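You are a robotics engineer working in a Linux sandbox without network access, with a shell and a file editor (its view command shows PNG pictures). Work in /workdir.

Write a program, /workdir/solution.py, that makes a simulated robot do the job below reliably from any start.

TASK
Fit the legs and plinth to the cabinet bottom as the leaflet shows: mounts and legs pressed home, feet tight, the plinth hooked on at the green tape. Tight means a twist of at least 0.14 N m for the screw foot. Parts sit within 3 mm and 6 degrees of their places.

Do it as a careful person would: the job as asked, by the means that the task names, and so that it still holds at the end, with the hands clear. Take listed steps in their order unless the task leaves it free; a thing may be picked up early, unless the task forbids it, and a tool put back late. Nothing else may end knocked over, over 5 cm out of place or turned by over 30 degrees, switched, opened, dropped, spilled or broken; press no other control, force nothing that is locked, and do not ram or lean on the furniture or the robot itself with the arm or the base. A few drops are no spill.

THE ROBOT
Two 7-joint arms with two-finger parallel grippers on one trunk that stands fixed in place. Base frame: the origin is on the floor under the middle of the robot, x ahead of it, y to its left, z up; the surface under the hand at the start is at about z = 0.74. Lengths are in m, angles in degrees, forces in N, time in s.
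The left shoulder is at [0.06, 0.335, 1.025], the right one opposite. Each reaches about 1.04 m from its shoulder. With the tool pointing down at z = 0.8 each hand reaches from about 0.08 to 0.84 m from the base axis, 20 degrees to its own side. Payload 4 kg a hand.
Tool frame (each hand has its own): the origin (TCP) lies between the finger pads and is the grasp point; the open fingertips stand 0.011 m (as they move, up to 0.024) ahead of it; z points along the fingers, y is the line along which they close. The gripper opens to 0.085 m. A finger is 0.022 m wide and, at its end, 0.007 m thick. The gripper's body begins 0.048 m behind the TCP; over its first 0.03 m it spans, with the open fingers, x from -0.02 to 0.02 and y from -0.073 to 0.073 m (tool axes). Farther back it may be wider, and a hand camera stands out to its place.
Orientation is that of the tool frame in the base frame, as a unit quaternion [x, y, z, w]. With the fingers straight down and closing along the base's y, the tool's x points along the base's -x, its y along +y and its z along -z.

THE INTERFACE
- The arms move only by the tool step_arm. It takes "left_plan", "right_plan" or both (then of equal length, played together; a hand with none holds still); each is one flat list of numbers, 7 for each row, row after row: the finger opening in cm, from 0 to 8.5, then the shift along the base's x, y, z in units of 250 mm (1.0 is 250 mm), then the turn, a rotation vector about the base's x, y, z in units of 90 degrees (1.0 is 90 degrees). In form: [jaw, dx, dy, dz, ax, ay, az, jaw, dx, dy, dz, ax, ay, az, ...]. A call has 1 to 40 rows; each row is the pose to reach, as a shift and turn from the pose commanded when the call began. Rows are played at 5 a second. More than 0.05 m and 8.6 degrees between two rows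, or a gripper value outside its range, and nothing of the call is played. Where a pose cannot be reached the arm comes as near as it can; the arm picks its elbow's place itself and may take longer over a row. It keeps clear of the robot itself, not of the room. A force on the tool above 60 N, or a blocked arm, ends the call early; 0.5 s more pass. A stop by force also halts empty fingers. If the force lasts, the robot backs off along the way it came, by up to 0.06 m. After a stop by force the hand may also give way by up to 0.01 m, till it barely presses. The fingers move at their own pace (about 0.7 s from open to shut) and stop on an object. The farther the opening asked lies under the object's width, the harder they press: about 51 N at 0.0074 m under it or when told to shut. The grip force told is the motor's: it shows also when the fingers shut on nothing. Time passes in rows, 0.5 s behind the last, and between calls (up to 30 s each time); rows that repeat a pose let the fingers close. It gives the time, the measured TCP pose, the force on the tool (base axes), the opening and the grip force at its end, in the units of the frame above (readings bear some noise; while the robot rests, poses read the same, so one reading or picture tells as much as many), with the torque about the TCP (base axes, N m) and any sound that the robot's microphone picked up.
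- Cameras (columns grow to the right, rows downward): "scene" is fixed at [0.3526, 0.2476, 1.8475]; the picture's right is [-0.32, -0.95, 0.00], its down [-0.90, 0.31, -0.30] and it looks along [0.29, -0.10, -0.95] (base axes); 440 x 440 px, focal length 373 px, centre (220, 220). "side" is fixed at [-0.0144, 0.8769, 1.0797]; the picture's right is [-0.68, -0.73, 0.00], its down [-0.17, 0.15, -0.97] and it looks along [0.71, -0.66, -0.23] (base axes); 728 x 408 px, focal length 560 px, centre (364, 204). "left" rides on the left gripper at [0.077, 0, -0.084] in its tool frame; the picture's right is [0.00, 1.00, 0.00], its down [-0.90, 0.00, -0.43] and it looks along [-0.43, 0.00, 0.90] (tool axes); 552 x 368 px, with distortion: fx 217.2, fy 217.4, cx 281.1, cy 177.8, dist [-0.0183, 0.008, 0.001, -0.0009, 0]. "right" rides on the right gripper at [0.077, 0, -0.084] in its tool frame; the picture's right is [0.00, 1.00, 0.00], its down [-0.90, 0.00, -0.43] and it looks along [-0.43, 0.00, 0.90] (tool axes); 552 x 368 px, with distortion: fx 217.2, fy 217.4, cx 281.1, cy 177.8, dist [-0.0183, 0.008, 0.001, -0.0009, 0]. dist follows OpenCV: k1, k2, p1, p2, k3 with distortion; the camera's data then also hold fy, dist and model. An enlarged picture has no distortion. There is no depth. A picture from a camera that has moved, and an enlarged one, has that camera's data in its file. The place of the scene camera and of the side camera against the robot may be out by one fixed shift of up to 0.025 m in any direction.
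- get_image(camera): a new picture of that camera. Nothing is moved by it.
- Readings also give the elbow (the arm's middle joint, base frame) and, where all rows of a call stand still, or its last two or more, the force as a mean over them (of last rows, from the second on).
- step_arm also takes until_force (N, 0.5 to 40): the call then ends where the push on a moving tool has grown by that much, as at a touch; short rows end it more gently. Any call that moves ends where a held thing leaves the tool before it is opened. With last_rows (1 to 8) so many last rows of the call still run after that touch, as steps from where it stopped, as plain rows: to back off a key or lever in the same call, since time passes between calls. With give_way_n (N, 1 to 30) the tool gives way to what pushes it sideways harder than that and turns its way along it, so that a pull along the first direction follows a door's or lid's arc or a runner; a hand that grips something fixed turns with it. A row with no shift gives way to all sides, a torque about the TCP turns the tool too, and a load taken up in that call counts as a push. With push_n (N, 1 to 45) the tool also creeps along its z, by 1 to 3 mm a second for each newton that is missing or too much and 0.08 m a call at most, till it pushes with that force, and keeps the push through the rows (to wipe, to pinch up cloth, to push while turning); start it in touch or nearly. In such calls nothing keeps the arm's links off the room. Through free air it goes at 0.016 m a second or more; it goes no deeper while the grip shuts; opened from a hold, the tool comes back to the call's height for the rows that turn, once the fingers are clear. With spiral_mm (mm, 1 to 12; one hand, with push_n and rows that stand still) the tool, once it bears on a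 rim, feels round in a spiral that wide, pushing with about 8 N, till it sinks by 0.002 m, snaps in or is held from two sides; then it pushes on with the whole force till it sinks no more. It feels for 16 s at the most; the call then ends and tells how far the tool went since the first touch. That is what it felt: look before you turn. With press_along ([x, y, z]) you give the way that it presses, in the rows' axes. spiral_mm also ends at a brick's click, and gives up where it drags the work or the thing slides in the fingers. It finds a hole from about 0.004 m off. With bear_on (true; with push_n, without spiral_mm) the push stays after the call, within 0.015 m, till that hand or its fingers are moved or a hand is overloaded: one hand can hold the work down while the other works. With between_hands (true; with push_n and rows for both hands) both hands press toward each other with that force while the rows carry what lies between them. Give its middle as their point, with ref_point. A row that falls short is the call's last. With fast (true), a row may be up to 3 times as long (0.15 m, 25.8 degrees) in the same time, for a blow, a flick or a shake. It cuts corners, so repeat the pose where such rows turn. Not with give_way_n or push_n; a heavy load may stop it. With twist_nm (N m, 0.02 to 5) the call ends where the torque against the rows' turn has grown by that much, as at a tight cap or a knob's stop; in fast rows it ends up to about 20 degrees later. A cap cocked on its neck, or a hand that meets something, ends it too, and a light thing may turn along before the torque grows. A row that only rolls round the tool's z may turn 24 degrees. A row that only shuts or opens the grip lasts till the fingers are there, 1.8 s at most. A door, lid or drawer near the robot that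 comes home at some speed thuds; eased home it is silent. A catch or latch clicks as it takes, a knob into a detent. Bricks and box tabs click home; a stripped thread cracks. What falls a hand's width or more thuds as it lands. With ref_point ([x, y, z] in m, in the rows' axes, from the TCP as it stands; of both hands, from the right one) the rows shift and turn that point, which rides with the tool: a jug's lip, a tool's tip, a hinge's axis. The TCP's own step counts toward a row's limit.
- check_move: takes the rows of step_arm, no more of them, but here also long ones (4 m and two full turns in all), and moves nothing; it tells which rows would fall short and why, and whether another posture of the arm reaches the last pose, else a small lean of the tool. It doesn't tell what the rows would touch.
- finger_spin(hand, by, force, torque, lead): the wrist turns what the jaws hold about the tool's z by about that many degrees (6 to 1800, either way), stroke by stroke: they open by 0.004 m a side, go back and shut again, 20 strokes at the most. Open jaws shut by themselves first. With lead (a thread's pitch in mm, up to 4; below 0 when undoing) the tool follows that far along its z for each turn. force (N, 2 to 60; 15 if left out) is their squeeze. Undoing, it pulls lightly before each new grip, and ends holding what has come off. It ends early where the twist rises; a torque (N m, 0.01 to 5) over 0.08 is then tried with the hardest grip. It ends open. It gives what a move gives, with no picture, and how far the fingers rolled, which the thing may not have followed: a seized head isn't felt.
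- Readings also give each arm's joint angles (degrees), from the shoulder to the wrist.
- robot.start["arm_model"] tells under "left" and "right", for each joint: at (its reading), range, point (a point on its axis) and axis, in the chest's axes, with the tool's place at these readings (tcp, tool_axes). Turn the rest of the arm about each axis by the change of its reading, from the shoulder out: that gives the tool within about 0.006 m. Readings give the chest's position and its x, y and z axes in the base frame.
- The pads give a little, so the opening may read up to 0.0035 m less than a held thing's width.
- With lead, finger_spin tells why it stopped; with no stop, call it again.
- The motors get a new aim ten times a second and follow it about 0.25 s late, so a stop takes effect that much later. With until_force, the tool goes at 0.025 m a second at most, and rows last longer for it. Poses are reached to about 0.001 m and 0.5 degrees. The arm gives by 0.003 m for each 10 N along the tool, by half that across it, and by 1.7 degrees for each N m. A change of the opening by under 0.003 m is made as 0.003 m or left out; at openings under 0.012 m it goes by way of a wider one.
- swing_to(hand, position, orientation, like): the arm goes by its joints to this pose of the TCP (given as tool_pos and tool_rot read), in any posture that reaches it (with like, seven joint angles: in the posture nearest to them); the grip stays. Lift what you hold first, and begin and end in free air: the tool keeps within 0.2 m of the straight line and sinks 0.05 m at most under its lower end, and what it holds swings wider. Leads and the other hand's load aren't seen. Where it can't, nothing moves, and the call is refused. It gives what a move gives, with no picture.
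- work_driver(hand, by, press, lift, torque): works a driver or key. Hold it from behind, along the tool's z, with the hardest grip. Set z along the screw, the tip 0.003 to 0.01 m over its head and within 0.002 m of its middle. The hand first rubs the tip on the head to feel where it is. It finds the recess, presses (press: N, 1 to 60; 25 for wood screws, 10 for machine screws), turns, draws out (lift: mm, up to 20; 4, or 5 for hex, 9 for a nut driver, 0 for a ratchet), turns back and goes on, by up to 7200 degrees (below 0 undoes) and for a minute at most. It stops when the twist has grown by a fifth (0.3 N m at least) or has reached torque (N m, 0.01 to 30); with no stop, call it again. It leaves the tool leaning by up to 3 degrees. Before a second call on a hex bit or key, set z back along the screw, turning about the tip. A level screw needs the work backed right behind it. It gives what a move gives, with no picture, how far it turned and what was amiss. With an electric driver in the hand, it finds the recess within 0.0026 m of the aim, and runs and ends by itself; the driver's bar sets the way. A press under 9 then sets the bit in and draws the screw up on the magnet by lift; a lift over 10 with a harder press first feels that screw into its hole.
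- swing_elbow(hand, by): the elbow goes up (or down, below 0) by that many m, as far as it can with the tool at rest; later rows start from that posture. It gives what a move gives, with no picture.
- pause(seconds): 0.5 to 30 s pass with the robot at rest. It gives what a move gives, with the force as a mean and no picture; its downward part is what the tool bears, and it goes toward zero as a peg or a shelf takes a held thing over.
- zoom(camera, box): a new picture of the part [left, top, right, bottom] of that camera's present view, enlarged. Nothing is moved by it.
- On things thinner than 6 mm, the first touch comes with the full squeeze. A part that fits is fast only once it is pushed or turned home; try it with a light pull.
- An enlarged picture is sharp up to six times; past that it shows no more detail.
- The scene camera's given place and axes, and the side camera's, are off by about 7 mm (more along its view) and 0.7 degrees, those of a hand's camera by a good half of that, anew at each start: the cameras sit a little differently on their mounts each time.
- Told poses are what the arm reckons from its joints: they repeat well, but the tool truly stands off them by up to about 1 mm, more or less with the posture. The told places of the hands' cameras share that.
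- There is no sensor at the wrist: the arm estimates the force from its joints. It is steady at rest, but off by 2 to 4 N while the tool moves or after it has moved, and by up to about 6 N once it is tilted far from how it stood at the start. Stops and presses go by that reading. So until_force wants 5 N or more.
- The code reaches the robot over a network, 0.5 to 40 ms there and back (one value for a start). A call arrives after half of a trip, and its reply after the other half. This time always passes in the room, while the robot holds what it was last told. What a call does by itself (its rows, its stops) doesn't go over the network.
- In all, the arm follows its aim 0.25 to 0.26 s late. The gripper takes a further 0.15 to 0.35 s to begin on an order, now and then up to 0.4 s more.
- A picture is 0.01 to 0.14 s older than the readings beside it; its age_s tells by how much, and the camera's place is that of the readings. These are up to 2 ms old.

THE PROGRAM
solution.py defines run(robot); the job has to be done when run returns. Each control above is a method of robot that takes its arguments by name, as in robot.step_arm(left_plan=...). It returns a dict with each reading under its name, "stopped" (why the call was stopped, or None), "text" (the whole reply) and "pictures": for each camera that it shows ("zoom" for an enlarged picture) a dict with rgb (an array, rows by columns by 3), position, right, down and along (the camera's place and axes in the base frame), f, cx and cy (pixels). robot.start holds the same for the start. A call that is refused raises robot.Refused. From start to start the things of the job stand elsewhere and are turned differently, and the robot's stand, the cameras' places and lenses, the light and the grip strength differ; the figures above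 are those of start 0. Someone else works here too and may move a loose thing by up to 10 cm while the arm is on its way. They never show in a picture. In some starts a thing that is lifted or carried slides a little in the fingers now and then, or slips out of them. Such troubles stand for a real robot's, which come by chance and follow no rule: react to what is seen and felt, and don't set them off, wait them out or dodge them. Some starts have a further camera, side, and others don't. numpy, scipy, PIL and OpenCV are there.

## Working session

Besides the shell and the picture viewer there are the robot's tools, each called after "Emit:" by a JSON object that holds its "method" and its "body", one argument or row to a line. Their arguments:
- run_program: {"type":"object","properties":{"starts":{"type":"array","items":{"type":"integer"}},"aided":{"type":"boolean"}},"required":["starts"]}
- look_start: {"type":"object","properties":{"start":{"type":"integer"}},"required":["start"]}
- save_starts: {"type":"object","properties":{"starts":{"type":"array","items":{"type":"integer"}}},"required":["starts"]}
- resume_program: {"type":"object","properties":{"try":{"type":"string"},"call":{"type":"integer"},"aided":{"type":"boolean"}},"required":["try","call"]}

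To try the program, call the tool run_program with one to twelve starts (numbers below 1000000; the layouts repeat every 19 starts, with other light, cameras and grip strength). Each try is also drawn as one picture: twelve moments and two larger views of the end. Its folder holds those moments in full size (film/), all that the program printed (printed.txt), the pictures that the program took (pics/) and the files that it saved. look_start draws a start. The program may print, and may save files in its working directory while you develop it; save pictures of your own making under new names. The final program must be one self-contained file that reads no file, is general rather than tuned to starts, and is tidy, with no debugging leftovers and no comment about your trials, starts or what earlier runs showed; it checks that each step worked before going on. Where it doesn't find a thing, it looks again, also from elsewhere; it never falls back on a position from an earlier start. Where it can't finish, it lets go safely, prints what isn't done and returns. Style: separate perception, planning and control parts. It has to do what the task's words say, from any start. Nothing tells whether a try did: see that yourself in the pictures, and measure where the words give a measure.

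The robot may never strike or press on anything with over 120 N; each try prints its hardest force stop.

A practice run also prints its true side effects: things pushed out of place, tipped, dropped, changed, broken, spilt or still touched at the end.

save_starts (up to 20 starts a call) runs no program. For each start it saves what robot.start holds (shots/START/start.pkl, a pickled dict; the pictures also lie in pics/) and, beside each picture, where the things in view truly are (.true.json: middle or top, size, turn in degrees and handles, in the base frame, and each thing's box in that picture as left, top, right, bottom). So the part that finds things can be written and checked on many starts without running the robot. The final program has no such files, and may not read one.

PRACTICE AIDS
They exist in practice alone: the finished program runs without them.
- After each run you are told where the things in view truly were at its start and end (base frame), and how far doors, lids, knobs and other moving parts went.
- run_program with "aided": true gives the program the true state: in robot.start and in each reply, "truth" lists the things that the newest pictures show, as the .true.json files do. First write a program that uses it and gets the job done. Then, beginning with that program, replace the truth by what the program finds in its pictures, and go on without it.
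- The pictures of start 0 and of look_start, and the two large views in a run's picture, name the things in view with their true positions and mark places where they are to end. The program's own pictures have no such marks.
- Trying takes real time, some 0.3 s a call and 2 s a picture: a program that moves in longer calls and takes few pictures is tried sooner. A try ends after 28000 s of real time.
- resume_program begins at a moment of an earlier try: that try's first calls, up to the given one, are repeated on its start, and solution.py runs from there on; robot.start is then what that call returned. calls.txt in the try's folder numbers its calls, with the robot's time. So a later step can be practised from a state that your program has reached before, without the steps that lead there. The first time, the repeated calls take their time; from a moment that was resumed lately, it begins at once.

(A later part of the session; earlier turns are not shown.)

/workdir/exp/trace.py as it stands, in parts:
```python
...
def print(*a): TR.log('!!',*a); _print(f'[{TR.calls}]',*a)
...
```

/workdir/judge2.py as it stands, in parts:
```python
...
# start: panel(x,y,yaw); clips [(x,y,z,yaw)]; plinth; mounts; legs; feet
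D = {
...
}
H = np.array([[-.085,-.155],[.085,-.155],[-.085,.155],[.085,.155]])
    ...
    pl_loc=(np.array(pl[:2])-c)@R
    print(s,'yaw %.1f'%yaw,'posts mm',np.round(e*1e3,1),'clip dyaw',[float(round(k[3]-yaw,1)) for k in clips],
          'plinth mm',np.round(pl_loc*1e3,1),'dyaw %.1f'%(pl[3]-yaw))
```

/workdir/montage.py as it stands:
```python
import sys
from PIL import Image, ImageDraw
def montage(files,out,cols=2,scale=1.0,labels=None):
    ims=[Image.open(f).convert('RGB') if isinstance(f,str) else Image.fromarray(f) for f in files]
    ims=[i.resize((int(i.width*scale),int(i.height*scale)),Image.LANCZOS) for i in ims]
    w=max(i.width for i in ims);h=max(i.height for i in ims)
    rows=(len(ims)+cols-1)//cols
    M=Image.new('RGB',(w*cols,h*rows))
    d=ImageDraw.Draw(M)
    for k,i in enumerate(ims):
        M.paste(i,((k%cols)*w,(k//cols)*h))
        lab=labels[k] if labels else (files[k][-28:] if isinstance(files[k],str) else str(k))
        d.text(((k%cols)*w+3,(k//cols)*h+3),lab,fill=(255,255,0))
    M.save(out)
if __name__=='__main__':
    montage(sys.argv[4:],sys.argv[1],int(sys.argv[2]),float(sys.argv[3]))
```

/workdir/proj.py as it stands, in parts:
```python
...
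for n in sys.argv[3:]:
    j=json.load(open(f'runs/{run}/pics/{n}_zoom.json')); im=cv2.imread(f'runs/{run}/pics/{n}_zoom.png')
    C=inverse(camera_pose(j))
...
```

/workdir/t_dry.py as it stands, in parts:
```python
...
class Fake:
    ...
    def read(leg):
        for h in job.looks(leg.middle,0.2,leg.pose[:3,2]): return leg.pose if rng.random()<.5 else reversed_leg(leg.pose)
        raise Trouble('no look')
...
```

Emit:
{"method": "run_program", "body": {
  "starts": [110,111,112,113,114,115,116,117,118],
  "aided": false
}}

```text
start 110: the program ran to its end; ended at 1461 s after 886 calls; force stops 0; side effects: none; picture: runs/037_start110/film.png
truly, at the start (base frame, m): cabinet bottom panel middle [0.598, 0.103, 0.749], turned -88.0 degrees; plinth clip middle [0.615, -0.256, 0.747], turned 16.0 degrees; plinth clip middle [0.483, -0.383, 0.747], turned -85.0 degrees; plinth board middle [0.669, -0.328, 0.808], turned -94.0 degrees; leg mount middle [0.495, 0.391, 0.764], turned -91.0 degrees; cabinet leg middle [0.537, 0.559, 0.756], turned 34.0 degrees; screw foot middle [0.487, -0.277, 0.756], turned -105.0 degrees; leg mount middle [0.581, 0.39, 0.764], turned -91.0 degrees; cabinet leg middle [0.583, 0.47, 0.756], turned -177.0 degrees; screw foot middle [0.462, -0.193, 0.756], turned 178.0 degrees; leg mount middle [0.667, 0.389, 0.764], turned -91.0 degrees; cabinet leg middle [0.714, 0.483, 0.756], turned 113.0 degrees; screw foot middle [0.614, -0.175, 0.756], turned -168.0 degrees; leg mount middle [0.846, 0.39, 0.76], turned -65.0 degrees; cabinet leg middle [0.903, 0.5, 0.756], turned -147.0 degrees; screw foot middle [0.754, -0.228, 0.756], turned 14.0 degrees
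truly, at the end (base frame, m): cabinet bottom panel middle [0.598, 0.107, 0.749], turned -89.0 degrees; plinth clip middle [0.515, -0.059, 0.793], turned -90.0 degrees; plinth clip middle [0.685, -0.057, 0.793], turned -89.0 degrees; plinth board middle [0.6, -0.092, 0.82], turned -89.0 degrees; leg mount middle [0.515, -0.049, 0.766], turned 120.0 degrees; cabinet leg middle [0.682, 0.263, 0.823], turned 80.0 degrees; screw foot middle [0.515, -0.049, 0.88], turned 4.0 degrees; leg mount middle [0.682, 0.263, 0.766], turned 167.0 degrees; cabinet leg middle [0.515, -0.049, 0.823], turned 45.0 degrees; screw foot middle [0.682, 0.263, 0.88], turned -63.0 degrees; leg mount middle [0.512, 0.261, 0.766], turned -15.0 degrees; cabinet leg middle [0.685, -0.047, 0.823], turned 90.0 degrees; screw foot middle [0.685, -0.047, 0.88], turned -152.0 degrees; leg mount middle [0.685, -0.047, 0.766], turned -107.0 degrees; cabinet leg middle [0.512, 0.261, 0.823], turned 61.0 degrees; screw foot middle [0.512, 0.261, 0.88], turned 61.0 degrees

start 111: the program ran to its end; ended at 1464 s after 883 calls; force stops 0; side effects: none; picture: runs/037_start111/film.png
truly, at the start (base frame, m): cabinet bottom panel middle [0.64, 0.148, 0.749], turned -91.0 degrees; plinth clip middle [0.612, -0.213, 0.747], turned 171.0 degrees; plinth clip middle [0.691, -0.211, 0.747], turned 2.0 degrees; plinth board middle [0.58, -0.286, 0.808], turned -83.0 degrees; leg mount middle [0.476, 0.473, 0.76], turned -92.0 degrees; cabinet leg middle [0.519, 0.558, 0.756], turned 140.0 degrees; screw foot middle [0.509, -0.129, 0.756], turned -125.0 degrees; leg mount middle [0.584, 0.43, 0.764], turned -88.0 degrees; cabinet leg middle [0.62, 0.587, 0.756], turned -119.0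 degrees; screw foot middle [0.603, -0.14, 0.756], turned -98.0 degrees; leg mount middle [0.67, 0.433, 0.764], turned -88.0 degrees; cabinet leg middle [0.745, 0.623, 0.756], turned 8.0 degrees; screw foot middle [0.769, -0.153, 0.756], turned 90.0 degrees; leg mount middle [0.907, 0.403, 0.76], turned -54.0 degrees; cabinet leg middle [0.914, 0.604, 0.756], turned -86.0 degrees; screw foot middle [0.783, -0.26, 0.756], turned 168.0 degrees
truly, at the end (base frame, m): cabinet bottom panel middle [0.639, 0.147, 0.749], turned -91.0 degrees; plinth clip middle [0.721, -0.019, 0.793], turned -90.0 degrees; plinth clip middle [0.551, -0.016, 0.793], turned -88.0 degrees; plinth board middle [0.635, -0.052, 0.82], turned -91.0 degrees; leg mount middle [0.721, -0.01, 0.766], turned 141.0 degrees; cabinet leg middle [0.721, -0.01, 0.823], turned 88.0 degrees; screw foot middle [0.726, 0.3, 0.88], turned -81.0 degrees; leg mount middle [0.551, -0.007, 0.766], turned -74.0 degrees; cabinet leg middle [0.726, 0.3, 0.823], turned 103.0 degrees; screw foot middle [0.551, -0.007, 0.88], turned -84.0 degrees; leg mount middle [0.726, 0.3, 0.766], turned -89.0 degrees; cabinet leg middle [0.551, -0.007, 0.823], turned -52.0 degrees; screw foot middle [0.721, -0.01, 0.88], turned 104.0 degrees; leg mount middle [0.556, 0.303, 0.766], turned -176.0 degrees; cabinet leg middle [0.556, 0.303, 0.823], turned 101.0 degrees; screw foot middle [0.556, 0.303, 0.88], turned -42.0 degrees
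Trouble: the leg is not where it was.

start 112: the program ran to its end; ended at 1417 s after 864 calls; force stops 0; side effects: none; picture: runs/037_start112/film.png
truly, at the start (base frame, m): cabinet bottom panel middle [0.636, 0.111, 0.749], turned -89.0 degrees; plinth clip middle [0.505, -0.234, 0.747], turned 44.0 degrees; plinth clip middle [0.698, -0.419, 0.747], turned -82.0 degrees; plinth board middle [0.685, -0.33, 0.808], turned -85.0 degrees; leg mount middle [0.503, 0.434, 0.76], turned 162.0 degrees; cabinet leg middle [0.589, 0.627, 0.756], turned 80.0 degrees; screw foot middle [0.907, -0.218, 0.756], turned -164.0 degrees; leg mount middle [0.593, 0.382, 0.764], turned -90.0 degrees; cabinet leg middle [0.636, 0.481, 0.756], turned 114.0 degrees; screw foot middle [0.597, -0.181, 0.756], turned 1.0 degrees; leg mount middle [0.679, 0.382, 0.764], turned -90.0 degrees; cabinet leg middle [0.709, 0.47, 0.756], turned 141.0 degrees; screw foot middle [0.676, -0.185, 0.756], turned -91.0 degrees; leg mount middle [0.831, 0.407, 0.76], turned -51.0 degrees; cabinet leg middle [0.915, 0.406, 0.756], turned -45.0 degrees; screw foot middle [0.756, -0.158, 0.756], turned 8.0 degrees
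truly, at the end (base frame, m): cabinet bottom panel middle [0.638, 0.109, 0.749], turned -89.0 degrees; plinth clip middle [0.555, -0.056, 0.793], turned -89.0 degrees; plinth clip middle [0.724, -0.054, 0.793], turned -91.0 degrees; plinth board middle [0.64, -0.089, 0.82], turned -89.0 degrees; leg mount middle [0.725, -0.045, 0.766], turned 48.0 degrees; cabinet leg middle [0.551, 0.263, 0.823], turned 91.0 degrees; screw foot middle [0.551, 0.263, 0.88], turned -118.0 degrees; leg mount middle [0.555, -0.047, 0.766], turned -118.0 degrees; cabinet leg middle [0.725, -0.045, 0.823], turned 91.0 degrees; screw foot middle [0.725, -0.045, 0.88], turned 2.0 degrees; leg mount middle [0.721, 0.265, 0.766], turned -104.0 degrees; cabinet leg middle [0.721, 0.265, 0.823], turned 106.0 degrees; screw foot middle [0.721, 0.265, 0.88], turned -90.0 degrees; leg mount middle [0.551, 0.263, 0.766], turned -166.0 degrees; cabinet leg middle [0.555, -0.047, 0.823], turned -94.0 degrees; screw foot middle [0.555, -0.047, 0.88], turned 38.0 degrees
Trouble: the foot is not where it was.

start 113: the program ran to its end; ended at 1341 s after 798 calls; force stops 0; side effects: none; picture: runs/037_start113/film.png
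truly, at the start (base frame, m): cabinet bottom panel middle [0.637, 0.167, 0.749], turned -92.0 degrees; plinth clip middle [0.447, 0.121, 0.747], turned 97.0 degrees; plinth clip middle [0.59, -0.2, 0.747], turned 3.0 degrees; plinth board middle [0.596, -0.274, 0.808], turned -92.0 degrees; leg mount middle [0.508, 0.448, 0.764], turned -92.0 degrees; cabinet leg middle [0.51, 0.588, 0.756], turned 105.0 degrees; screw foot middle [0.53, -0.116, 0.756], turned -60.0 degrees; leg mount middle [0.594, 0.445, 0.764], turned -92.0 degrees; cabinet leg middle [0.595, 0.605, 0.756], turned 82.0 degrees; screw foot middle [0.624, -0.384, 0.756], turned 74.0 degrees; leg mount middle [0.68, 0.443, 0.764], turned -92.0 degrees; cabinet leg middle [0.652, 0.556, 0.8], turned -91.0 degrees; screw foot middle [0.67, -0.118, 0.756], turned 24.0 degrees; leg mount middle [0.957, 0.378, 0.76], turned 47.0 degrees; cabinet leg middle [0.788, 0.568, 0.756], turned 154.0 degrees; screw foot middle [0.775, -0.201, 0.756], turned 170.0 degrees
truly, at the end (base frame, m): cabinet bottom panel middle [0.635, 0.171, 0.749], turned -92.0 degrees; plinth clip middle [0.715, 0.004, 0.793], turned -92.0 degrees; plinth clip middle [0.544, 0.009, 0.793], turned -93.0 degrees; plinth board middle [0.629, -0.028, 0.82], turned -92.0 degrees; leg mount middle [0.725, 0.323, 0.766], turned 160.0 degrees; cabinet leg middle [0.725, 0.323, 0.823], turned 108.0 degrees; screw foot middle [0.715, 0.013, 0.88], turned -46.0 degrees; leg mount middle [0.545, 0.019, 0.766], turned -123.0 degrees; cabinet leg middle [0.555, 0.329, 0.823], turned 89.0 degrees; screw foot middle [0.545, 0.019, 0.88], turned -33.0 degrees; leg mount middle [0.715, 0.013, 0.766], turned -125.0 degrees; cabinet leg middle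 [0.715, 0.013, 0.823], turned -16.0 degrees; screw foot middle [0.725, 0.323, 0.88], turned 51.0 degrees; leg mount middle [0.555, 0.329, 0.766], turned -30.0 degrees; cabinet leg middle [0.545, 0.019, 0.823], turned 43.0 degrees; screw foot middle [0.555, 0.329, 0.88], turned -85.0 degrees

start 114: the program ran to its end; ended at 1501 s after 905 calls; force stops 0; side effects: none; picture: runs/037_start114/film.png
truly, at the start (base frame, m): cabinet bottom panel middle [0.64, 0.15, 0.749], turned -90.0 degrees; plinth clip middle [0.5, -0.183, 0.747], turned 33.0 degrees; plinth clip middle [0.61, -0.228, 0.747], turned 9.0 degrees; plinth board middle [0.695, -0.312, 0.808], turned -97.0 degrees; leg mount middle [0.51, 0.44, 0.764], turned -90.0 degrees; cabinet leg middle [0.509, 0.519, 0.8], turned -142.0 degrees; screw foot middle [0.449, 0.061, 0.756], turned 10.0 degrees; leg mount middle [0.596, 0.44, 0.764], turned -90.0 degrees; cabinet leg middle [0.571, 0.549, 0.756], turned -98.0 degrees; screw foot middle [0.615, -0.139, 0.756], turned -71.0 degrees; leg mount middle [0.682, 0.44, 0.764], turned -90.0 degrees; cabinet leg middle [0.652, 0.575, 0.756], turned 74.0 degrees; screw foot middle [0.714, -0.146, 0.756], turned 179.0 degrees; leg mount middle [0.823, 0.43, 0.76], turned -95.0 degrees; cabinet leg middle [0.807, 0.611, 0.756], turned 113.0 degrees; screw foot middle [0.835, -0.146, 0.756], turned -127.0 degrees
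truly, at the end (base frame, m): cabinet bottom panel middle [0.639, 0.149, 0.749], turned -90.0 degrees; plinth clip middle [0.724, -0.016, 0.793], turned -89.0 degrees; plinth clip middle [0.553, -0.015, 0.793], turned -91.0 degrees; plinth board middle [0.639, -0.05, 0.82], turned -90.0 degrees; leg mount middle [0.553, -0.005, 0.766], turned 58.0 degrees; cabinet leg middle [0.723, -0.007, 0.823], turned 9.0 degrees; screw foot middle [0.553, -0.005, 0.88], turned -51.0 degrees; leg mount middle [0.723, -0.007, 0.766], turned -120.0 degrees; cabinet leg middle [0.725, 0.303, 0.823], turned 107.0 degrees; screw foot middle [0.725, 0.303, 0.88], turned -27.0 degrees; leg mount middle [0.725, 0.303, 0.766], turned -29.0 degrees; cabinet leg middle [0.553, -0.005, 0.823], turned 50.0 degrees; screw foot middle [0.723, -0.007, 0.88], turned -166.0 degrees; leg mount middle [0.555, 0.305, 0.766], turned 153.0 degrees; cabinet leg middle [0.555, 0.305, 0.823], turned 75.0 degrees; screw foot middle [0.555, 0.305, 0.88], turned -126.0 degrees

start 115: the program ran to its end; ended at 1758 s after 1057 calls; force stops 0; side effects: none; picture: runs/037_start115/film.png
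truly, at the start (base frame, m): cabinet bottom panel middle [0.667, 0.307, 0.749], turned -94.0 degrees; plinth clip middle [0.873, 0.005, 0.747], turned -112.0 degrees; plinth clip middle [0.502, 0.007, 0.747], turned -148.0 degrees; plinth board middle [0.694, -0.118, 0.808], turned -90.0 degrees; leg mount middle [0.51, 0.59, 0.764], turned -90.0 degrees; cabinet leg middle [0.519, 0.804, 0.756], turned 95.0 degrees; screw foot middle [0.501, -0.084, 0.756], turned -15.0 degrees; leg mount middle [0.596, 0.59, 0.764], turned -90.0 degrees; cabinet leg middle [0.622, 0.677, 0.756], turned -57.0 degrees; screw foot middle [0.592, -0.044, 0.756], turned 76.0 degrees; leg mount middle [0.682, 0.59, 0.764], turned -90.0 degrees; cabinet leg middle [0.619, 0.785, 0.756], turned 113.0 degrees; screw foot middle [0.694, 0.009, 0.756], turned -95.0 degrees; leg mount middle [0.901, 0.67, 0.76], turned -125.0 degrees; cabinet leg middle [0.741, 0.698, 0.756], turned -158.0 degrees; screw foot middle [0.703, -0.214, 0.756], turned -100.0 degrees
truly, at the end (base frame, m): cabinet bottom panel middle [0.659, 0.32, 0.749], turned -96.0 degrees; plinth clip middle [0.558, 0.165, 0.793], turned -94.0 degrees; plinth clip middle [0.727, 0.147, 0.793], turned -96.0 degrees; plinth board middle [0.638, 0.121, 0.82], turned -96.0 degrees; leg mount middle [0.728, 0.157, 0.766], turned 7.0 degrees; cabinet leg middle [0.559, 0.174, 0.823], turned 83.0 degrees; screw foot middle [0.76, 0.465, 0.88], turned 51.0 degrees; leg mount middle [0.76, 0.465, 0.766], turned -82.0 degrees; cabinet leg middle [0.728, 0.157, 0.823], turned 83.0 degrees; screw foot middle [0.591, 0.483, 0.88], turned -10.0 degrees; leg mount middle [0.559, 0.174, 0.766], turned -109.0 degrees; cabinet leg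 middle [0.76, 0.465, 0.823], turned 123.0 degrees; screw foot middle [0.728, 0.157, 0.88], turned -84.0 degrees; leg mount middle [0.591, 0.483, 0.766], turned 137.0 degrees; cabinet leg middle [0.591, 0.483, 0.823], turned 84.0 degrees; screw foot middle [0.559, 0.174, 0.88], turned -61.0 degrees
Trouble: the foot slipped out of the fingers.
Trouble: something is in the fingers' way.

start 116: the program ran to its end; ended at 1534 s after 905 calls; force stops 0; side effects: none; picture: runs/037_start116/film.png
truly, at the start (base frame, m): cabinet bottom panel middle [0.652, 0.27, 0.749], turned -92.0 degrees; plinth clip middle [0.505, -0.099, 0.747], turned -176.0 degrees; plinth clip middle [0.652, -0.088, 0.747], turned 5.0 degrees; plinth board middle [0.71, -0.225, 0.808], turned -91.0 degrees; leg mount middle [0.51, 0.54, 0.764], turned -90.0 degrees; cabinet leg middle [0.507, 0.625, 0.756], turned -171.0 degrees; screw foot middle [0.451, 0.027, 0.756], turned 21.0 degrees; leg mount middle [0.596, 0.54, 0.764], turned -90.0 degrees; cabinet leg middle [0.55, 0.721, 0.756], turned -23.0 degrees; screw foot middle [0.547, -0.018, 0.756], turned -123.0 degrees; leg mount middle [0.682, 0.54, 0.764], turned -90.0 degrees; cabinet leg middle [0.675, 0.63, 0.8], turned 174.0 degrees; screw foot middle [0.693, -0.008, 0.756], turned -95.0 degrees; leg mount middle [0.796, 0.586, 0.76], turned -80.0 degrees; cabinet leg middle [0.75, 0.686, 0.756], turned -14.0 degrees; screw foot middle [0.738, -0.153, 0.756], turned 2.0 degrees
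truly, at the end (base frame, m): cabinet bottom panel middle [0.647, 0.275, 0.749], turned -95.0 degrees; plinth clip middle [0.547, 0.118, 0.793], turned -95.0 degrees; plinth clip middle [0.717, 0.103, 0.793], turned -93.0 degrees; plinth board middle [0.63, 0.077, 0.82], turned -95.0 degrees; leg mount middle [0.745, 0.422, 0.766], turned -154.0 degrees; cabinet leg middle [0.576, 0.437, 0.823], turned 85.0 degrees; screw foot middle [0.549, 0.128, 0.88], turned 166.0 degrees; leg mount middle [0.718, 0.113, 0.766], turned 11.0 degrees; cabinet leg middle [0.549, 0.128, 0.823], turned 55.0 degrees; screw foot middle [0.745, 0.422, 0.88], turned -85.0 degrees; leg mount middle [0.549, 0.128, 0.766], turned -21.0 degrees; cabinet leg middle [0.718, 0.113, 0.823], turned 150.0 degrees; screw foot middle [0.718, 0.113, 0.88], turned 11.0 degrees; leg mount middle [0.576, 0.437, 0.766], turned 139.0 degrees; cabinet leg middle [0.745, 0.422, 0.823], turned 96.0 degrees; screw foot middle [0.576, 0.437, 0.88], turned -48.0 degrees
Trouble: the fingers did not find the part.

start 117: the program ran to its end; ended at 1226 s after 946 calls; force stops 0; side effects: none; picture: runs/037_start117/film.png
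truly, at the start (base frame, m): cabinet bottom panel middle [0.648, 0.162, 0.749], turned -86.0 degrees; plinth clip middle [0.487, -0.202, 0.747], turned -17.0 degrees; plinth clip middle [0.889, -0.134, 0.747], turned -155.0 degrees; plinth board middle [0.689, -0.284, 0.808], turned -88.0 degrees; leg mount middle [0.51, 0.44, 0.764], turned -90.0 degrees; cabinet leg middle [0.569, 0.532, 0.756], turned 21.0 degrees; screw foot middle [0.506, -0.12, 0.756], turned -85.0 degrees; leg mount middle [0.596, 0.44, 0.764], turned -90.0 degrees; cabinet leg middle [0.533, 0.633, 0.756], turned 33.0 degrees; screw foot middle [0.672, -0.185, 0.756], turned -83.0 degrees; leg mount middle [0.73, 0.485, 0.76], turned -17.0 degrees; cabinet leg middle [0.711, 0.589, 0.756], turned -109.0 degrees; screw foot middle [0.771, -0.147, 0.756], turned 18.0 degrees; leg mount middle [0.876, 0.47, 0.76], turned 177.0 degrees; cabinet leg middle [0.824, 0.633, 0.756], turned 78.0 degrees; screw foot middle [0.592, -0.384, 0.756], turned -176.0 degrees
truly, at the end (base frame, m): cabinet bottom panel middle [0.648, 0.161, 0.749], turned -85.0 degrees; plinth clip middle [0.487, -0.202, 0.747], turned -17.0 degrees; plinth clip middle [0.889, -0.134, 0.747], turned -155.0 degrees; plinth board middle [0.689, -0.284, 0.808], turned -88.0 degrees; leg mount middle [0.721, 0.323, 0.766], turned 155.0 degrees; cabinet leg middle [0.721, 0.323, 0.823], turned 149.0 degrees; screw foot middle [0.506, -0.12, 0.756], turned -85.0 degrees; leg mount middle [0.576, 0.0, 0.766], turned 109.0 degrees; cabinet leg middle [0.746, 0.014, 0.823], turned 128.0 degrees; screw foot middle [0.672, -0.185, 0.756], turned -83.0 degrees; leg mount middle [0.746, 0.014, 0.766], turned -96.0 degrees; cabinet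 leg middle [0.148, 0.179, 0.062], turned 109.0 degrees; screw foot middle [0.771, -0.147, 0.756], turned 18.0 degrees; leg mount middle [0.551, 0.309, 0.766], turned 44.0 degrees; cabinet leg middle [0.576, 0.0, 0.823], turned -32.0 degrees; screw foot middle [0.592, -0.384, 0.756], turned -176.0 degrees
Trouble: the leg slipped out of the fingers.
Trouble: no leg is found.
Trouble: no leg is found.
Trouble: no leg is found.
Trouble: no leg is found.
Trouble: no leg is found.
Trouble: no leg is found.
Trouble: no leg is found.
Trouble: no leg is found.
Not done: leg at the near hole away from the tape; clip at the far hole at the tape; clip at the near hole at the tape; foot at the far hole at the tape; foot at the far hole away from the tape; foot at the near hole at the tape; foot at the near hole away from the tape; plinth

start 118: the program ran to its end; ended at 1476 s after 874 calls; force stops 0; side effects: none; picture: runs/037_start118/film.png
truly, at the start (base frame, m): cabinet bottom panel middle [0.604, 0.159, 0.749], turned -84.0 degrees; plinth clip middle [0.531, -0.245, 0.747], turned -49.0 degrees; plinth clip middle [0.517, -0.404, 0.747], turned 1.0 degrees; plinth board middle [0.716, -0.305, 0.808], turned -91.0 degrees; leg mount middle [0.51, 0.44, 0.764], turned -90.0 degrees; cabinet leg middle [0.481, 0.586, 0.756], turned 104.0 degrees; screw foot middle [0.453, -0.142, 0.756], turned -157.0 degrees; leg mount middle [0.596, 0.44, 0.764], turned -90.0 degrees; cabinet leg middle [0.604, 0.584, 0.756], turned -103.0 degrees; screw foot middle [0.681, -0.226, 0.756], turned -135.0 degrees; leg mount middle [0.682, 0.44, 0.764], turned -90.0 degrees; cabinet leg middle [0.779, 0.643, 0.756], turned -20.0 degrees; screw foot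 middle [0.752, -0.133, 0.756], turned -28.0 degrees; leg mount middle [0.859, 0.471, 0.76], turned 147.0 degrees; cabinet leg middle [0.738, 0.541, 0.756], turned 143.0 degrees; screw foot middle [0.856, -0.156, 0.756], turned -93.0 degrees
truly, at the end (base frame, m): cabinet bottom panel middle [0.603, 0.161, 0.749], turned -85.0 degrees; plinth clip middle [0.702, 0.003, 0.793], turned -84.0 degrees; plinth clip middle [0.533, -0.012, 0.793], turned -87.0 degrees; plinth board middle [0.621, -0.039, 0.82], turned -84.0 degrees; leg mount middle [0.674, 0.322, 0.766], turned -130.0 degrees; cabinet leg middle [0.701, 0.014, 0.823], turned 95.0 degrees; screw foot middle [0.674, 0.322, 0.88], turned -92.0 degrees; leg mount middle [0.701, 0.014, 0.766], turned 5.0 degrees; cabinet leg middle [0.504, 0.307, 0.823], turned 50.0 degrees; screw foot middle [0.532, -0.001, 0.88], turned -161.0 degrees; leg mount middle [0.532, -0.001, 0.766], turned -83.0 degrees; cabinet leg middle [0.674, 0.322, 0.823], turned 81.0 degrees; screw foot middle [0.701, 0.014, 0.88], turned -23.0 degrees; leg mount middle [0.504, 0.307, 0.766], turned 19.0 degrees; cabinet leg middle [0.532, -0.001, 0.823], turned 49.0 degrees; screw foot middle [0.504, 0.307, 0.88], turned -13.0 degrees
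Trouble: the mount is not where it was.
```

```bash
cd /workdir && cmp solution.py solution_033.py && echo same && python3 - <<'EOF'
s=open('judge.py').read()
a=s.index('100: (('); b=s.index('}\nH =')
new='''110: ((.598,.107,-89),[(.515,-.059,.793,-90),(.685,-.057,.793,-89)],(.6,-.092,.82,-89),[(.515,-.049),(.682,.263),(.512,.261),(.685,-.047)]),
111: ((.639,.147,-91),[(.721,-.019,.793,-90),(.551,-.016,.793,-88)],(.635,-.052,.82,-91),[(.721,-.01),(.551,-.007),(.726,.3),(.556,.303)]),
112: ((.638,.109,-89),[(.555,-.056,.793,-89),(.724,-.054,.793,-91)],(.64,-.089,.82,-89),[(.725,-.045),(.555,-.047),(.721,.265),(.551,.263)]),
113: ((.635,.171,-92),[(.715,.004,.793,-92),(.544,.009,.793,-93)],(.629,-.028,.82,-92),[(.725,.323),(.545,.019),(.715,.013),(.555,.329)]),
114: ((.639,.149,-90),[(.724,-.016,.793,-89),(.553,-.015,.793,-91)],(.639,-.05,.82,-90),[(.553,-.005),(.723,-.007),(.725,.303),(.555,.305)]),
115: ((.659,.32,-96),[(.558,.165,.793,-94),(.727,.147,.793,-96)],(.638,.121,.82,-96),[(.728,.157),(.76,.465),(.559,.174),(.591,.483)]),
116: ((.647,.275,-95),[(.547,.118,.793,-95),(.717,.103,.793,-93)],(.63,.077,.82,-95),[(.745,.422),(.718,.113),(.549,.128),(.576,.437)]),
118: ((.603,.161,-85),[(.702,.003,.793,-84),(.533,-.012,.793,-87)],(.621,-.039,.82,-84),[(.674,.322),(.701,.014),(.532,-.001),(.504,.307)]),
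'''
s=s[:a]+new+s[b:]
s=s.replace("round(k[3]-yaw,1)","float(round(k[3]-yaw,1))").replace("import numpy as np, sys","import numpy as np, sys; np.set_printoptions(suppress=True)")
open('judge2.py','w').write(s)
EOF
python3 judge2.py; awk '$1>370 && $1<480' runs/037_start117/calls.txt | awk '{printf "%s:%s:%s ", $1,$2,substr($4,1,5)} END{print ""}'; ls runs/037_start117/pics/*.png | sed 's/.*\///; s/_zoom.png//' | tr '\n' ' ' | cut -c1-1000
```

```text
same
110 yaw -89.4 posts mm [0.2 0.2 0.1 0.1] clip dyaw [-0.6, 0.4] plinth mm [  -0.5 -199. ] dyaw 0.4
111 yaw -90.9 posts mm [0.1 0.1 0.1 0.1] clip dyaw [0.9, 2.9] plinth mm [  -0.2 -198.5] dyaw -0.1
112 yaw -89.3 posts mm [0.1 0.1 0.1 0.1] clip dyaw [0.3, -1.7] plinth mm [  -0.5 -198. ] dyaw 0.3
113 yaw -91.9 posts mm [0.1 0.1 0.3 0.3] clip dyaw [-0.1, -1.1] plinth mm [   0.5 -199.1] dyaw -0.1
114 yaw -90.4 posts mm [0.4 0.4 0.4 0.4] clip dyaw [1.4, -0.6] plinth mm [   1.5 -199. ] dyaw 0.4
115 yaw -95.9 posts mm [0.2 0.2 0.3 0.3] clip dyaw [1.9, -0.1] plinth mm [  -0.9 -199.9] dyaw -0.1
116 yaw -95.0 posts mm [0.2 0.2 0.2 0.2] clip dyaw [0.0, 2.0] plinth mm [   0.4 -198.7] dyaw 0.0
118 yaw -84.9 posts mm [0.6 0.4 0.5 0.5] clip dyaw [0.9, -2.1] plinth mm [   0.4 -200.3] dyaw 0.9
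371:528.7:zoom 372:529.5:step_ 373:529.5:check 374:532.7:step_ 375:532.7:zoom 376:534.0:step_ 377:534.0:check 378:537.3:step_ 379:537.3:zoom 380:538.4:step_ 381:538.4:check 382:541.6:step_ 383:541.6:zoom 384:542.6:step_ 385:542.7:check 386:545.8:step_ 387:545.8:zoom 388:546.0:zoom 389:546.1:zoom 390:550.1:step_ 391:550.1:check 392:553.2:step_ 393:553.3:zoom 394:554.3:step_ 395:557.1:step_ 396:558.4:step_ 397:559.7:step_ 398:559.8:check 399:563.8:step_ 400:567.5:step_ 401:569.6:step_ 402:569.7:zoom 403:570.8:step_ 404:573.2:step_ 405:574.3:step_ 406:576.0:step_ 407:576.5:check 408:579.6:step_ 409:585.8:swing 410:587.1:step_ 411:587.2:check 412:591.0:step_ 413:594.8:step_ 414:596.7:step_ 415:596.8:zoom 416:597.8:step_ 417:600.3:step_ 418:601.5:step_ 419:602.8:step_ 420:602.9:check 421:606.6:step_ 422:609.6:step_ 423:609.6:zoom 424:609.8:zoom 425:611.0:step_ 426:612.9:step_ 427:615.8:step_ 428:616.8:step_ 429:618.3:step_ 430:620.0:step_ 431:621.0:step_ 432:621.0:check 433:624.4:step_ 434:629.8:swing 435:629.8:zoom 436:629.9:zoom 437:629.9:zoom 438:630.0:zoom 439:630.0:zoom 440:634.7:step_ 441:634.7:check 442:638.5:step_ 443:640.2:step_ 444:640.2:zoom 445:641.1:step_ 446:641.1:check 447:643.0:step_ 448:643.1:zoom 449:643.9:step_ 450:644.0:check 451:647.7:step_ 452:648.8:step_ 453:648.9:zoom 454:649.7:step_ 455:649.7:check 456:652.9:step_ 457:652.9:zoom 458:653.7:step_ 459:653.8:check 460:656.9:step_ 461:656.9:zoom 462:657.7:step_ 463:657.8:check 464:660.9:step_ 465:661.0:zoom 466:661.1:check 467:664.2:step_ 468:667.1:swing 469:668.4:step_ 470:668.5:check 471:672.3:step_ 472:674.7:step_ 473:674.7:zoom 474:675.5:step_ 475:675.6:check 476:678.7:step_ 477:678.7:zoom 478:680.0:step_ 479:680.1:check 
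000_left.png 000_right.png 000_scene.png 000_side.png 005 006 007 008 009 017 020 024 027 031 042 045 049 052 056 061 062 063 064 065 066 067 068 069 070 076 087 088 102 103 104 105 106 111 120 121 134 135 136 137 138 144 153 154 167 168 169 170 171 177 186 187 200 201 202 203 204 209 210 211 216 225 234 243 244 256 257 258 259 260 266 267 268 272 280 289 294 298 302 307 308 309 314 322 323 335 336 337 338 339 344 345 346 352 366 367 368 369 370 375 379 384 388 393 397 405 409 414 418 422 426 430 431 432 436 446 460 468 469 481 482 483 484 485 490 494 499 504 508 512 520 524 528 533 537 541 547 548 549 550 551 556 560 565 570 574 578 586 590 594 598 603 607 613 614 615 616 617 622 626 631 635 640 644 652 656 660 664 668 672 679 680 681 682 683 688 692 697 701 705 709 718 722 726 730 734 738 744 745 746 747 748 753 757 763 767 771 775 783 787 791 795 799 803 810 811 812 813 814 819 823 828 832 836 840 848 852 857 861 865 869 875 876 877 878 879 884 888 893 897 901 906 914 918 922 926 93
```

View /workdir/runs/037_start117/film.png

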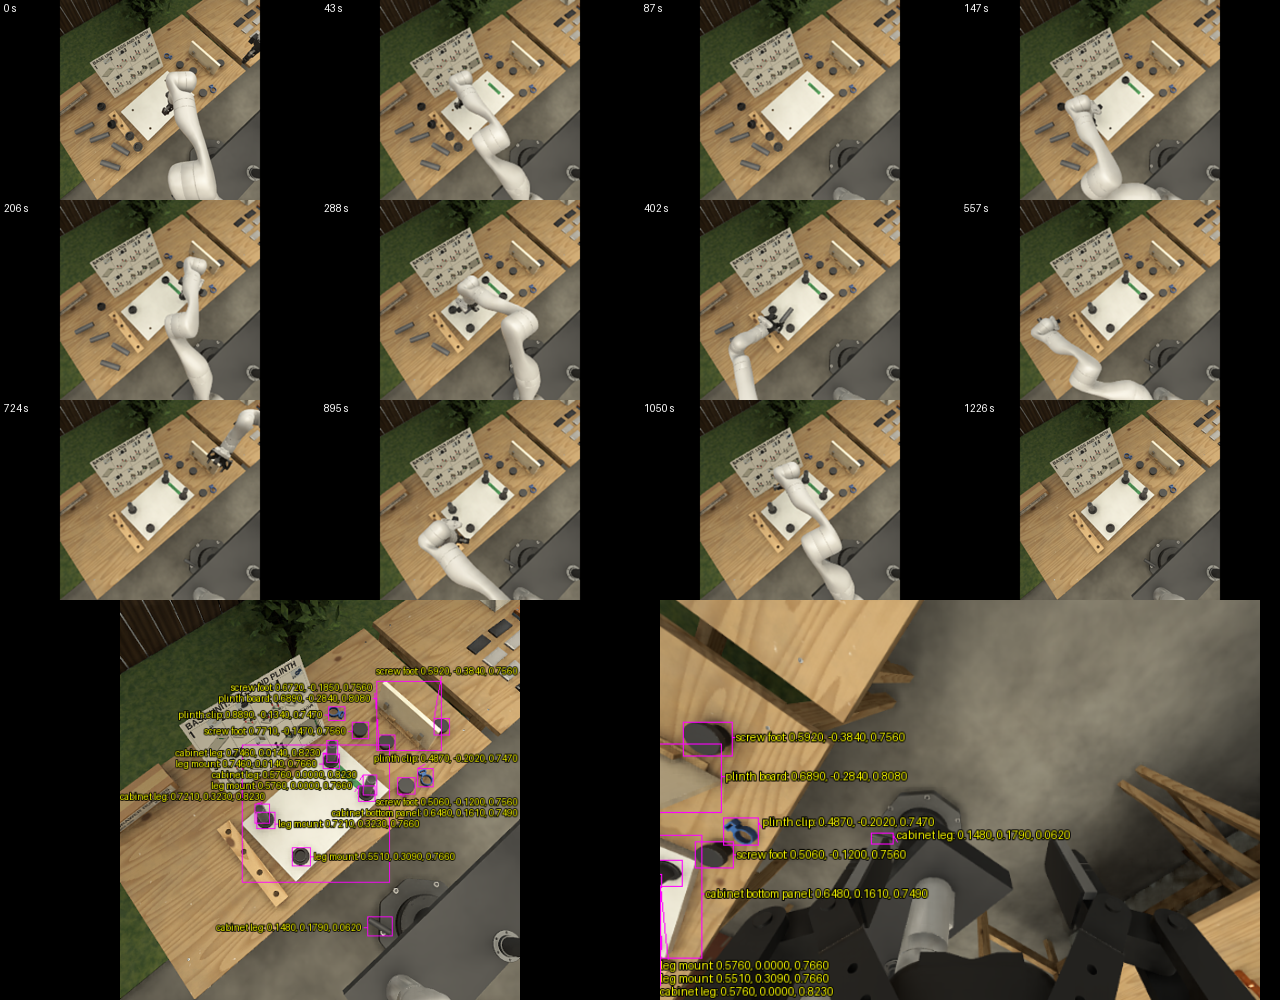

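```bash
cd /workdir && P=runs/037_start117/pics; python3 montage.py view/b.jpg 3 0.8 $P/436_zoom.png $P/446_zoom.png $P/460_zoom.png $P/468_zoom.png $P/469_zoom.png $P/485_zoom.png; python3 - <<'EOF'
import json
for n in (436,446,460,468,469):
    j=json.load(open(f'runs/037_start117/pics/{n}_zoom.json')); print(n,j['position'],j['along'])
EOF
grep -n "def plan_hover" -A32 solution.py; grep -n "def plan_paths" -A45 solution.py
```

```text
436 [0.7513, 0.5293, 0.8904] [0.3886, 0.5858, -0.7113]
446 [0.6495, 0.3203, 0.8882] [-0.0671, -0.6531, -0.7543]
460 [0.6432, 0.1598, 0.9433] [-0.0024, 0.3331, -0.9429]
468 [0.6446, -0.0974, 0.8889] [-0.5361, 0.7733, -0.3386]
469 [0.6441, -0.0973, 0.8884] [-0.5369, 0.7725, -0.3389]
1441:def plan_hover(bench, arm, load, tool, target, hole):
1442-    """A pose near above the tool pose from which the camera sees the target points past the fingers and the load."""
1443-    entry = ENTRY[load.kind]
1444-    tools = shifted(tool, [[x, y, entry + z] for x, y, _ in [(0, 0, 0), *circle(0.03, 0, 8), *circle(0.055, 0, 8)]
1445-                           for z in (0.03, 0.055)])
1446-    eye, marks = CAMERA_IN_TOOL[:3, 3], apply(inverse(tools), target)
1447-    rays = eye + np.linspace(0.15, 0.95, 40)[:, None, None, None] * (marks - eye)
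1448-    fingers = hand_spheres(load.width)
1449-    fingers = fingers[fingers[:, 0] < 0.03]
1450-    gaps = np.minimum((np.linalg.norm(rays[..., None, :] - fingers[:, :3], axis=-1) - fingers[:, 3]).min(axis=-1),
1451-                      load.kind.distance(apply(inverse(load.grasp), rays)))
1452-    for solid, pose in bench.things(but_hole=hole):
1453-        gaps = np.minimum(gaps, solid.distance(apply(inverse(pose) @ tools, rays)))
1454-    local = apply(inverse(CAMERA_IN_TOOL), marks)
1455-    shown = (gaps.min(axis=0) > 0.003) & np.all(abs(local[..., :2]) < local[..., 2:] * [1.1, 0.72], axis=-1)
1456-    cost = 6 * (1 - shown.mean(axis=1)) + 5 * np.linalg.norm(tools[:, :3, 3] - tool[:3, 3], axis=1)
1457-    spheres = np.vstack([hand_spheres(load.width), skin_spheres(load.kind, load.grasp)])
1458-    cost += 4 * ramp(clearance(tools, spheres, bench.things() + bench.surfaces()), 0.02, 0.005) ** 2
1459-    return tools[(cost + np.minimum(arm.strain(tools), 20)).argmin()]
1460-
1461-
1462-def plan_press(arms, top, opening, solids, shift=0 * UP):
1463-    """(arm, tool pose) with the fingertips on a point from above, clear of the solids there and after a shift."""
1464-    rotations = np.array([leaning(azimuth, lean, roll) for azimuth in range(-60, 61, 20)
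1465-                          for lean in (0, 10, 20, 30, 40, 50) for roll in (0, 180)])
1466-    corners = -0.006 * np.clip(10 * rotations[:, 2:, 0], -1, 1) * rotations[:, :, 0]
1467-    tools = backed(frame(top + 0.005 * UP - corners, rotations), fingertip(opening) - 0.005)
1468-    gaps = np.minimum(*(clearance(poses, hand_spheres(opening), solids) for poses in (tools, shifted(tools, shift))))
1469-    cost = np.where(gaps > 0.004, (angle_between(tools[:, :3, 2], -UP) / 30) ** 2, np.inf)
1470-    costs = np.array([reaching(arm, tools, 0.04, cost) + arm.strain(shifted(tools, shift)) for arm in arms])
1471-    if not np.isfinite(costs.min()):
1472-        raise Trouble("the part cannot be reached to press on it")
1473-    arm, index = np.unravel_index(costs.argmin(), costs.shape)
1515:def plan_paths(bench, arm, joints, start, end, onward, spheres):
1516-    """Lists of waypoints from one tool pose to another, the lowest first.
1517-
1518-    They keep the spheres clear, and the arm can follow them and the onward poses from its present joint angles.
1519-    """
1520-    solids = bench.things() + bench.surfaces()
1521-    ends = np.array([start, end])
1522-    end_gaps = clearance(ends, spheres, solids) - 0.003
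1523-    fractions = np.linspace(0, 1, 7)
1524-    courses = [blend(start, end, fractions)]
1525-    for posture in itertools.islice(arm.ranked_postures(end, joints), 1):
1526-        arc = np.array([start, *(arm.chain(joints + share * (posture - joints))[0] for share in fractions[1:-1]), end])
1527-        arc[:, 2, 3] = courses[0][:, 2, 3]
1528-        courses.insert(0 if offset(start, end)[0] > 0.4 else 1, arc)
1529-    low, failures = min(start[2, 3], end[2, 3]), [0] * len(courses)
1530-    detours = sorted(itertools.product((0, 0.04, 0.08, 0.12, 0.16, 0.22, 0.3), (0, 0.1, 0.2)), key=sum)
1531-    for widest, (rise, pull), (index, course) in itertools.product((0.025, 0.008), detours, enumerate(courses)):
1532-        if failures[index] > 12:
1533-            continue
1534-        middle = shifted(course, np.outer(np.maximum(low + rise - course[:, 2, 3], 0), UP)
1535-                         - np.outer(pull * np.sin(np.pi * fractions), X))
1536-        poses = along([start, *middle, end], 0.015, 5)
1537-        away = poses[:, None, :3, 3] - ends[:, :3, 3]
1538-        margin = np.minimum(widest, (end_gaps + 6 * widest * np.linalg.norm(away[..., :2], axis=2)).min(axis=1))
1539-        if np.all(clearance(poses, spheres, solids) >= margin):
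1540-            if arm.follow(joints, [start, *middle, end, *onward]) is None:
1541-                failures[index] += 1
1542-            else:
1543-                yield [*middle, end]
1544-
1545-
1546-def plan_aloft(arm, pose):
1547-    """Upright tool poses high over the near table edge, where the arm can change its posture, the nearest first."""
1548-    place = arm.shoulder + turn(UP, np.clip(heading(pose[:3, 3] - arm.shoulder), -40, 40)) @ [0.48, 0, 0.055]
1549-    poses = frame(place, turn(UP, np.array([0, 60, -60, 120, -120])) @ alignment(pose[:3, 2], -UP) @ pose[:3, :3])
1550-    return poses[arm.strain(poses) < 1]
1551-
1552-
1553-def plan_descents(bench, arm, joints, end, onward, spheres):
1554-    """(pose aloft, joint angles there, waypoints from there) of ways down to a pose, and onward from it."""
1555-    for posture in arm.ranked_postures(end, joints):
1556-        if arm.follow(posture, [end, *onward, end]) is not None:
1557-            for aloft in plan_aloft(arm, end)[:2]:
1558-                for path in itertools.islice(plan_paths(bench, arm, posture, end, aloft, (), spheres), 1):
1559-                    yield aloft, arm.follow(posture, [end, *path]), [*path[-2::-1], end]
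1560-
```

View /workdir/view/b.jpg

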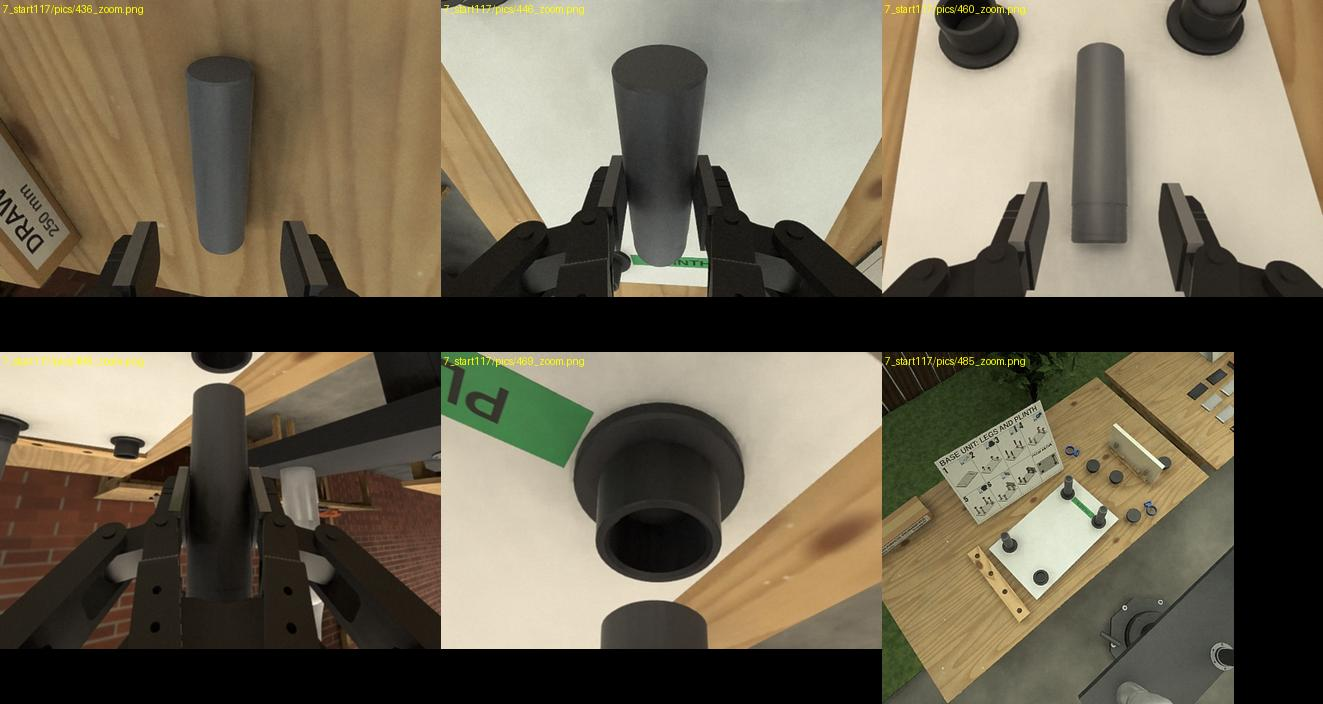

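```bash
cd /workdir && P=runs/037_start117/pics; python3 montage.py view/b.jpg 3 0.8 $P/339_zoom.png $P/344_zoom.png $P/352_zoom.png $P/370_zoom.png $P/375_zoom.png $P/379_zoom.png; awk '$1>286 && $1<335' runs/037_start117/calls.txt | awk '{printf "%s:%s:%s ", $1,$2,substr($4,1,5)} END{print ""}'; ls runs/037_start117/film
```

```text
287:418.5:step_ 288:421.4:step_ 289:422.4:step_ 290:424.8:step_ 291:426.5:step_ 292:427.4:step_ 293:427.5:check 294:430.6:step_ 295:437.1:swing 296:437.2:zoom 297:437.2:zoom 298:437.3:zoom 299:437.3:zoom 300:437.4:zoom 301:441.7:step_ 302:441.8:check 303:445.5:step_ 304:446.6:step_ 305:446.6:zoom 306:446.8:zoom 307:446.9:zoom 308:448.6:step_ 309:448.6:check 310:452.4:step_ 311:453.5:step_ 312:453.5:zoom 313:454.4:step_ 314:456.9:step_ 315:458.1:step_ 316:459.4:step_ 317:459.6:check 318:463.3:step_ 319:464.7:step_ 320:465.9:step_ 321:468.4:step_ 322:468.4:check 323:470.4:step_ 324:475.9:swing 325:476.0:zoom 326:476.0:zoom 327:476.1:zoom 328:476.1:zoom 329:476.2:zoom 330:479.8:step_ 331:479.9:check 332:483.6:step_ 333:485.5:step_ 334:485.5:zoom 
00_0s.png
01_43s.png
02_87s.png
03_147s.png
04_206s.png
05_288s.png
06_402s.png
07_557s.png
08_724s.png
09_895s.png
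10_1050s.png
11_1226s.png
```

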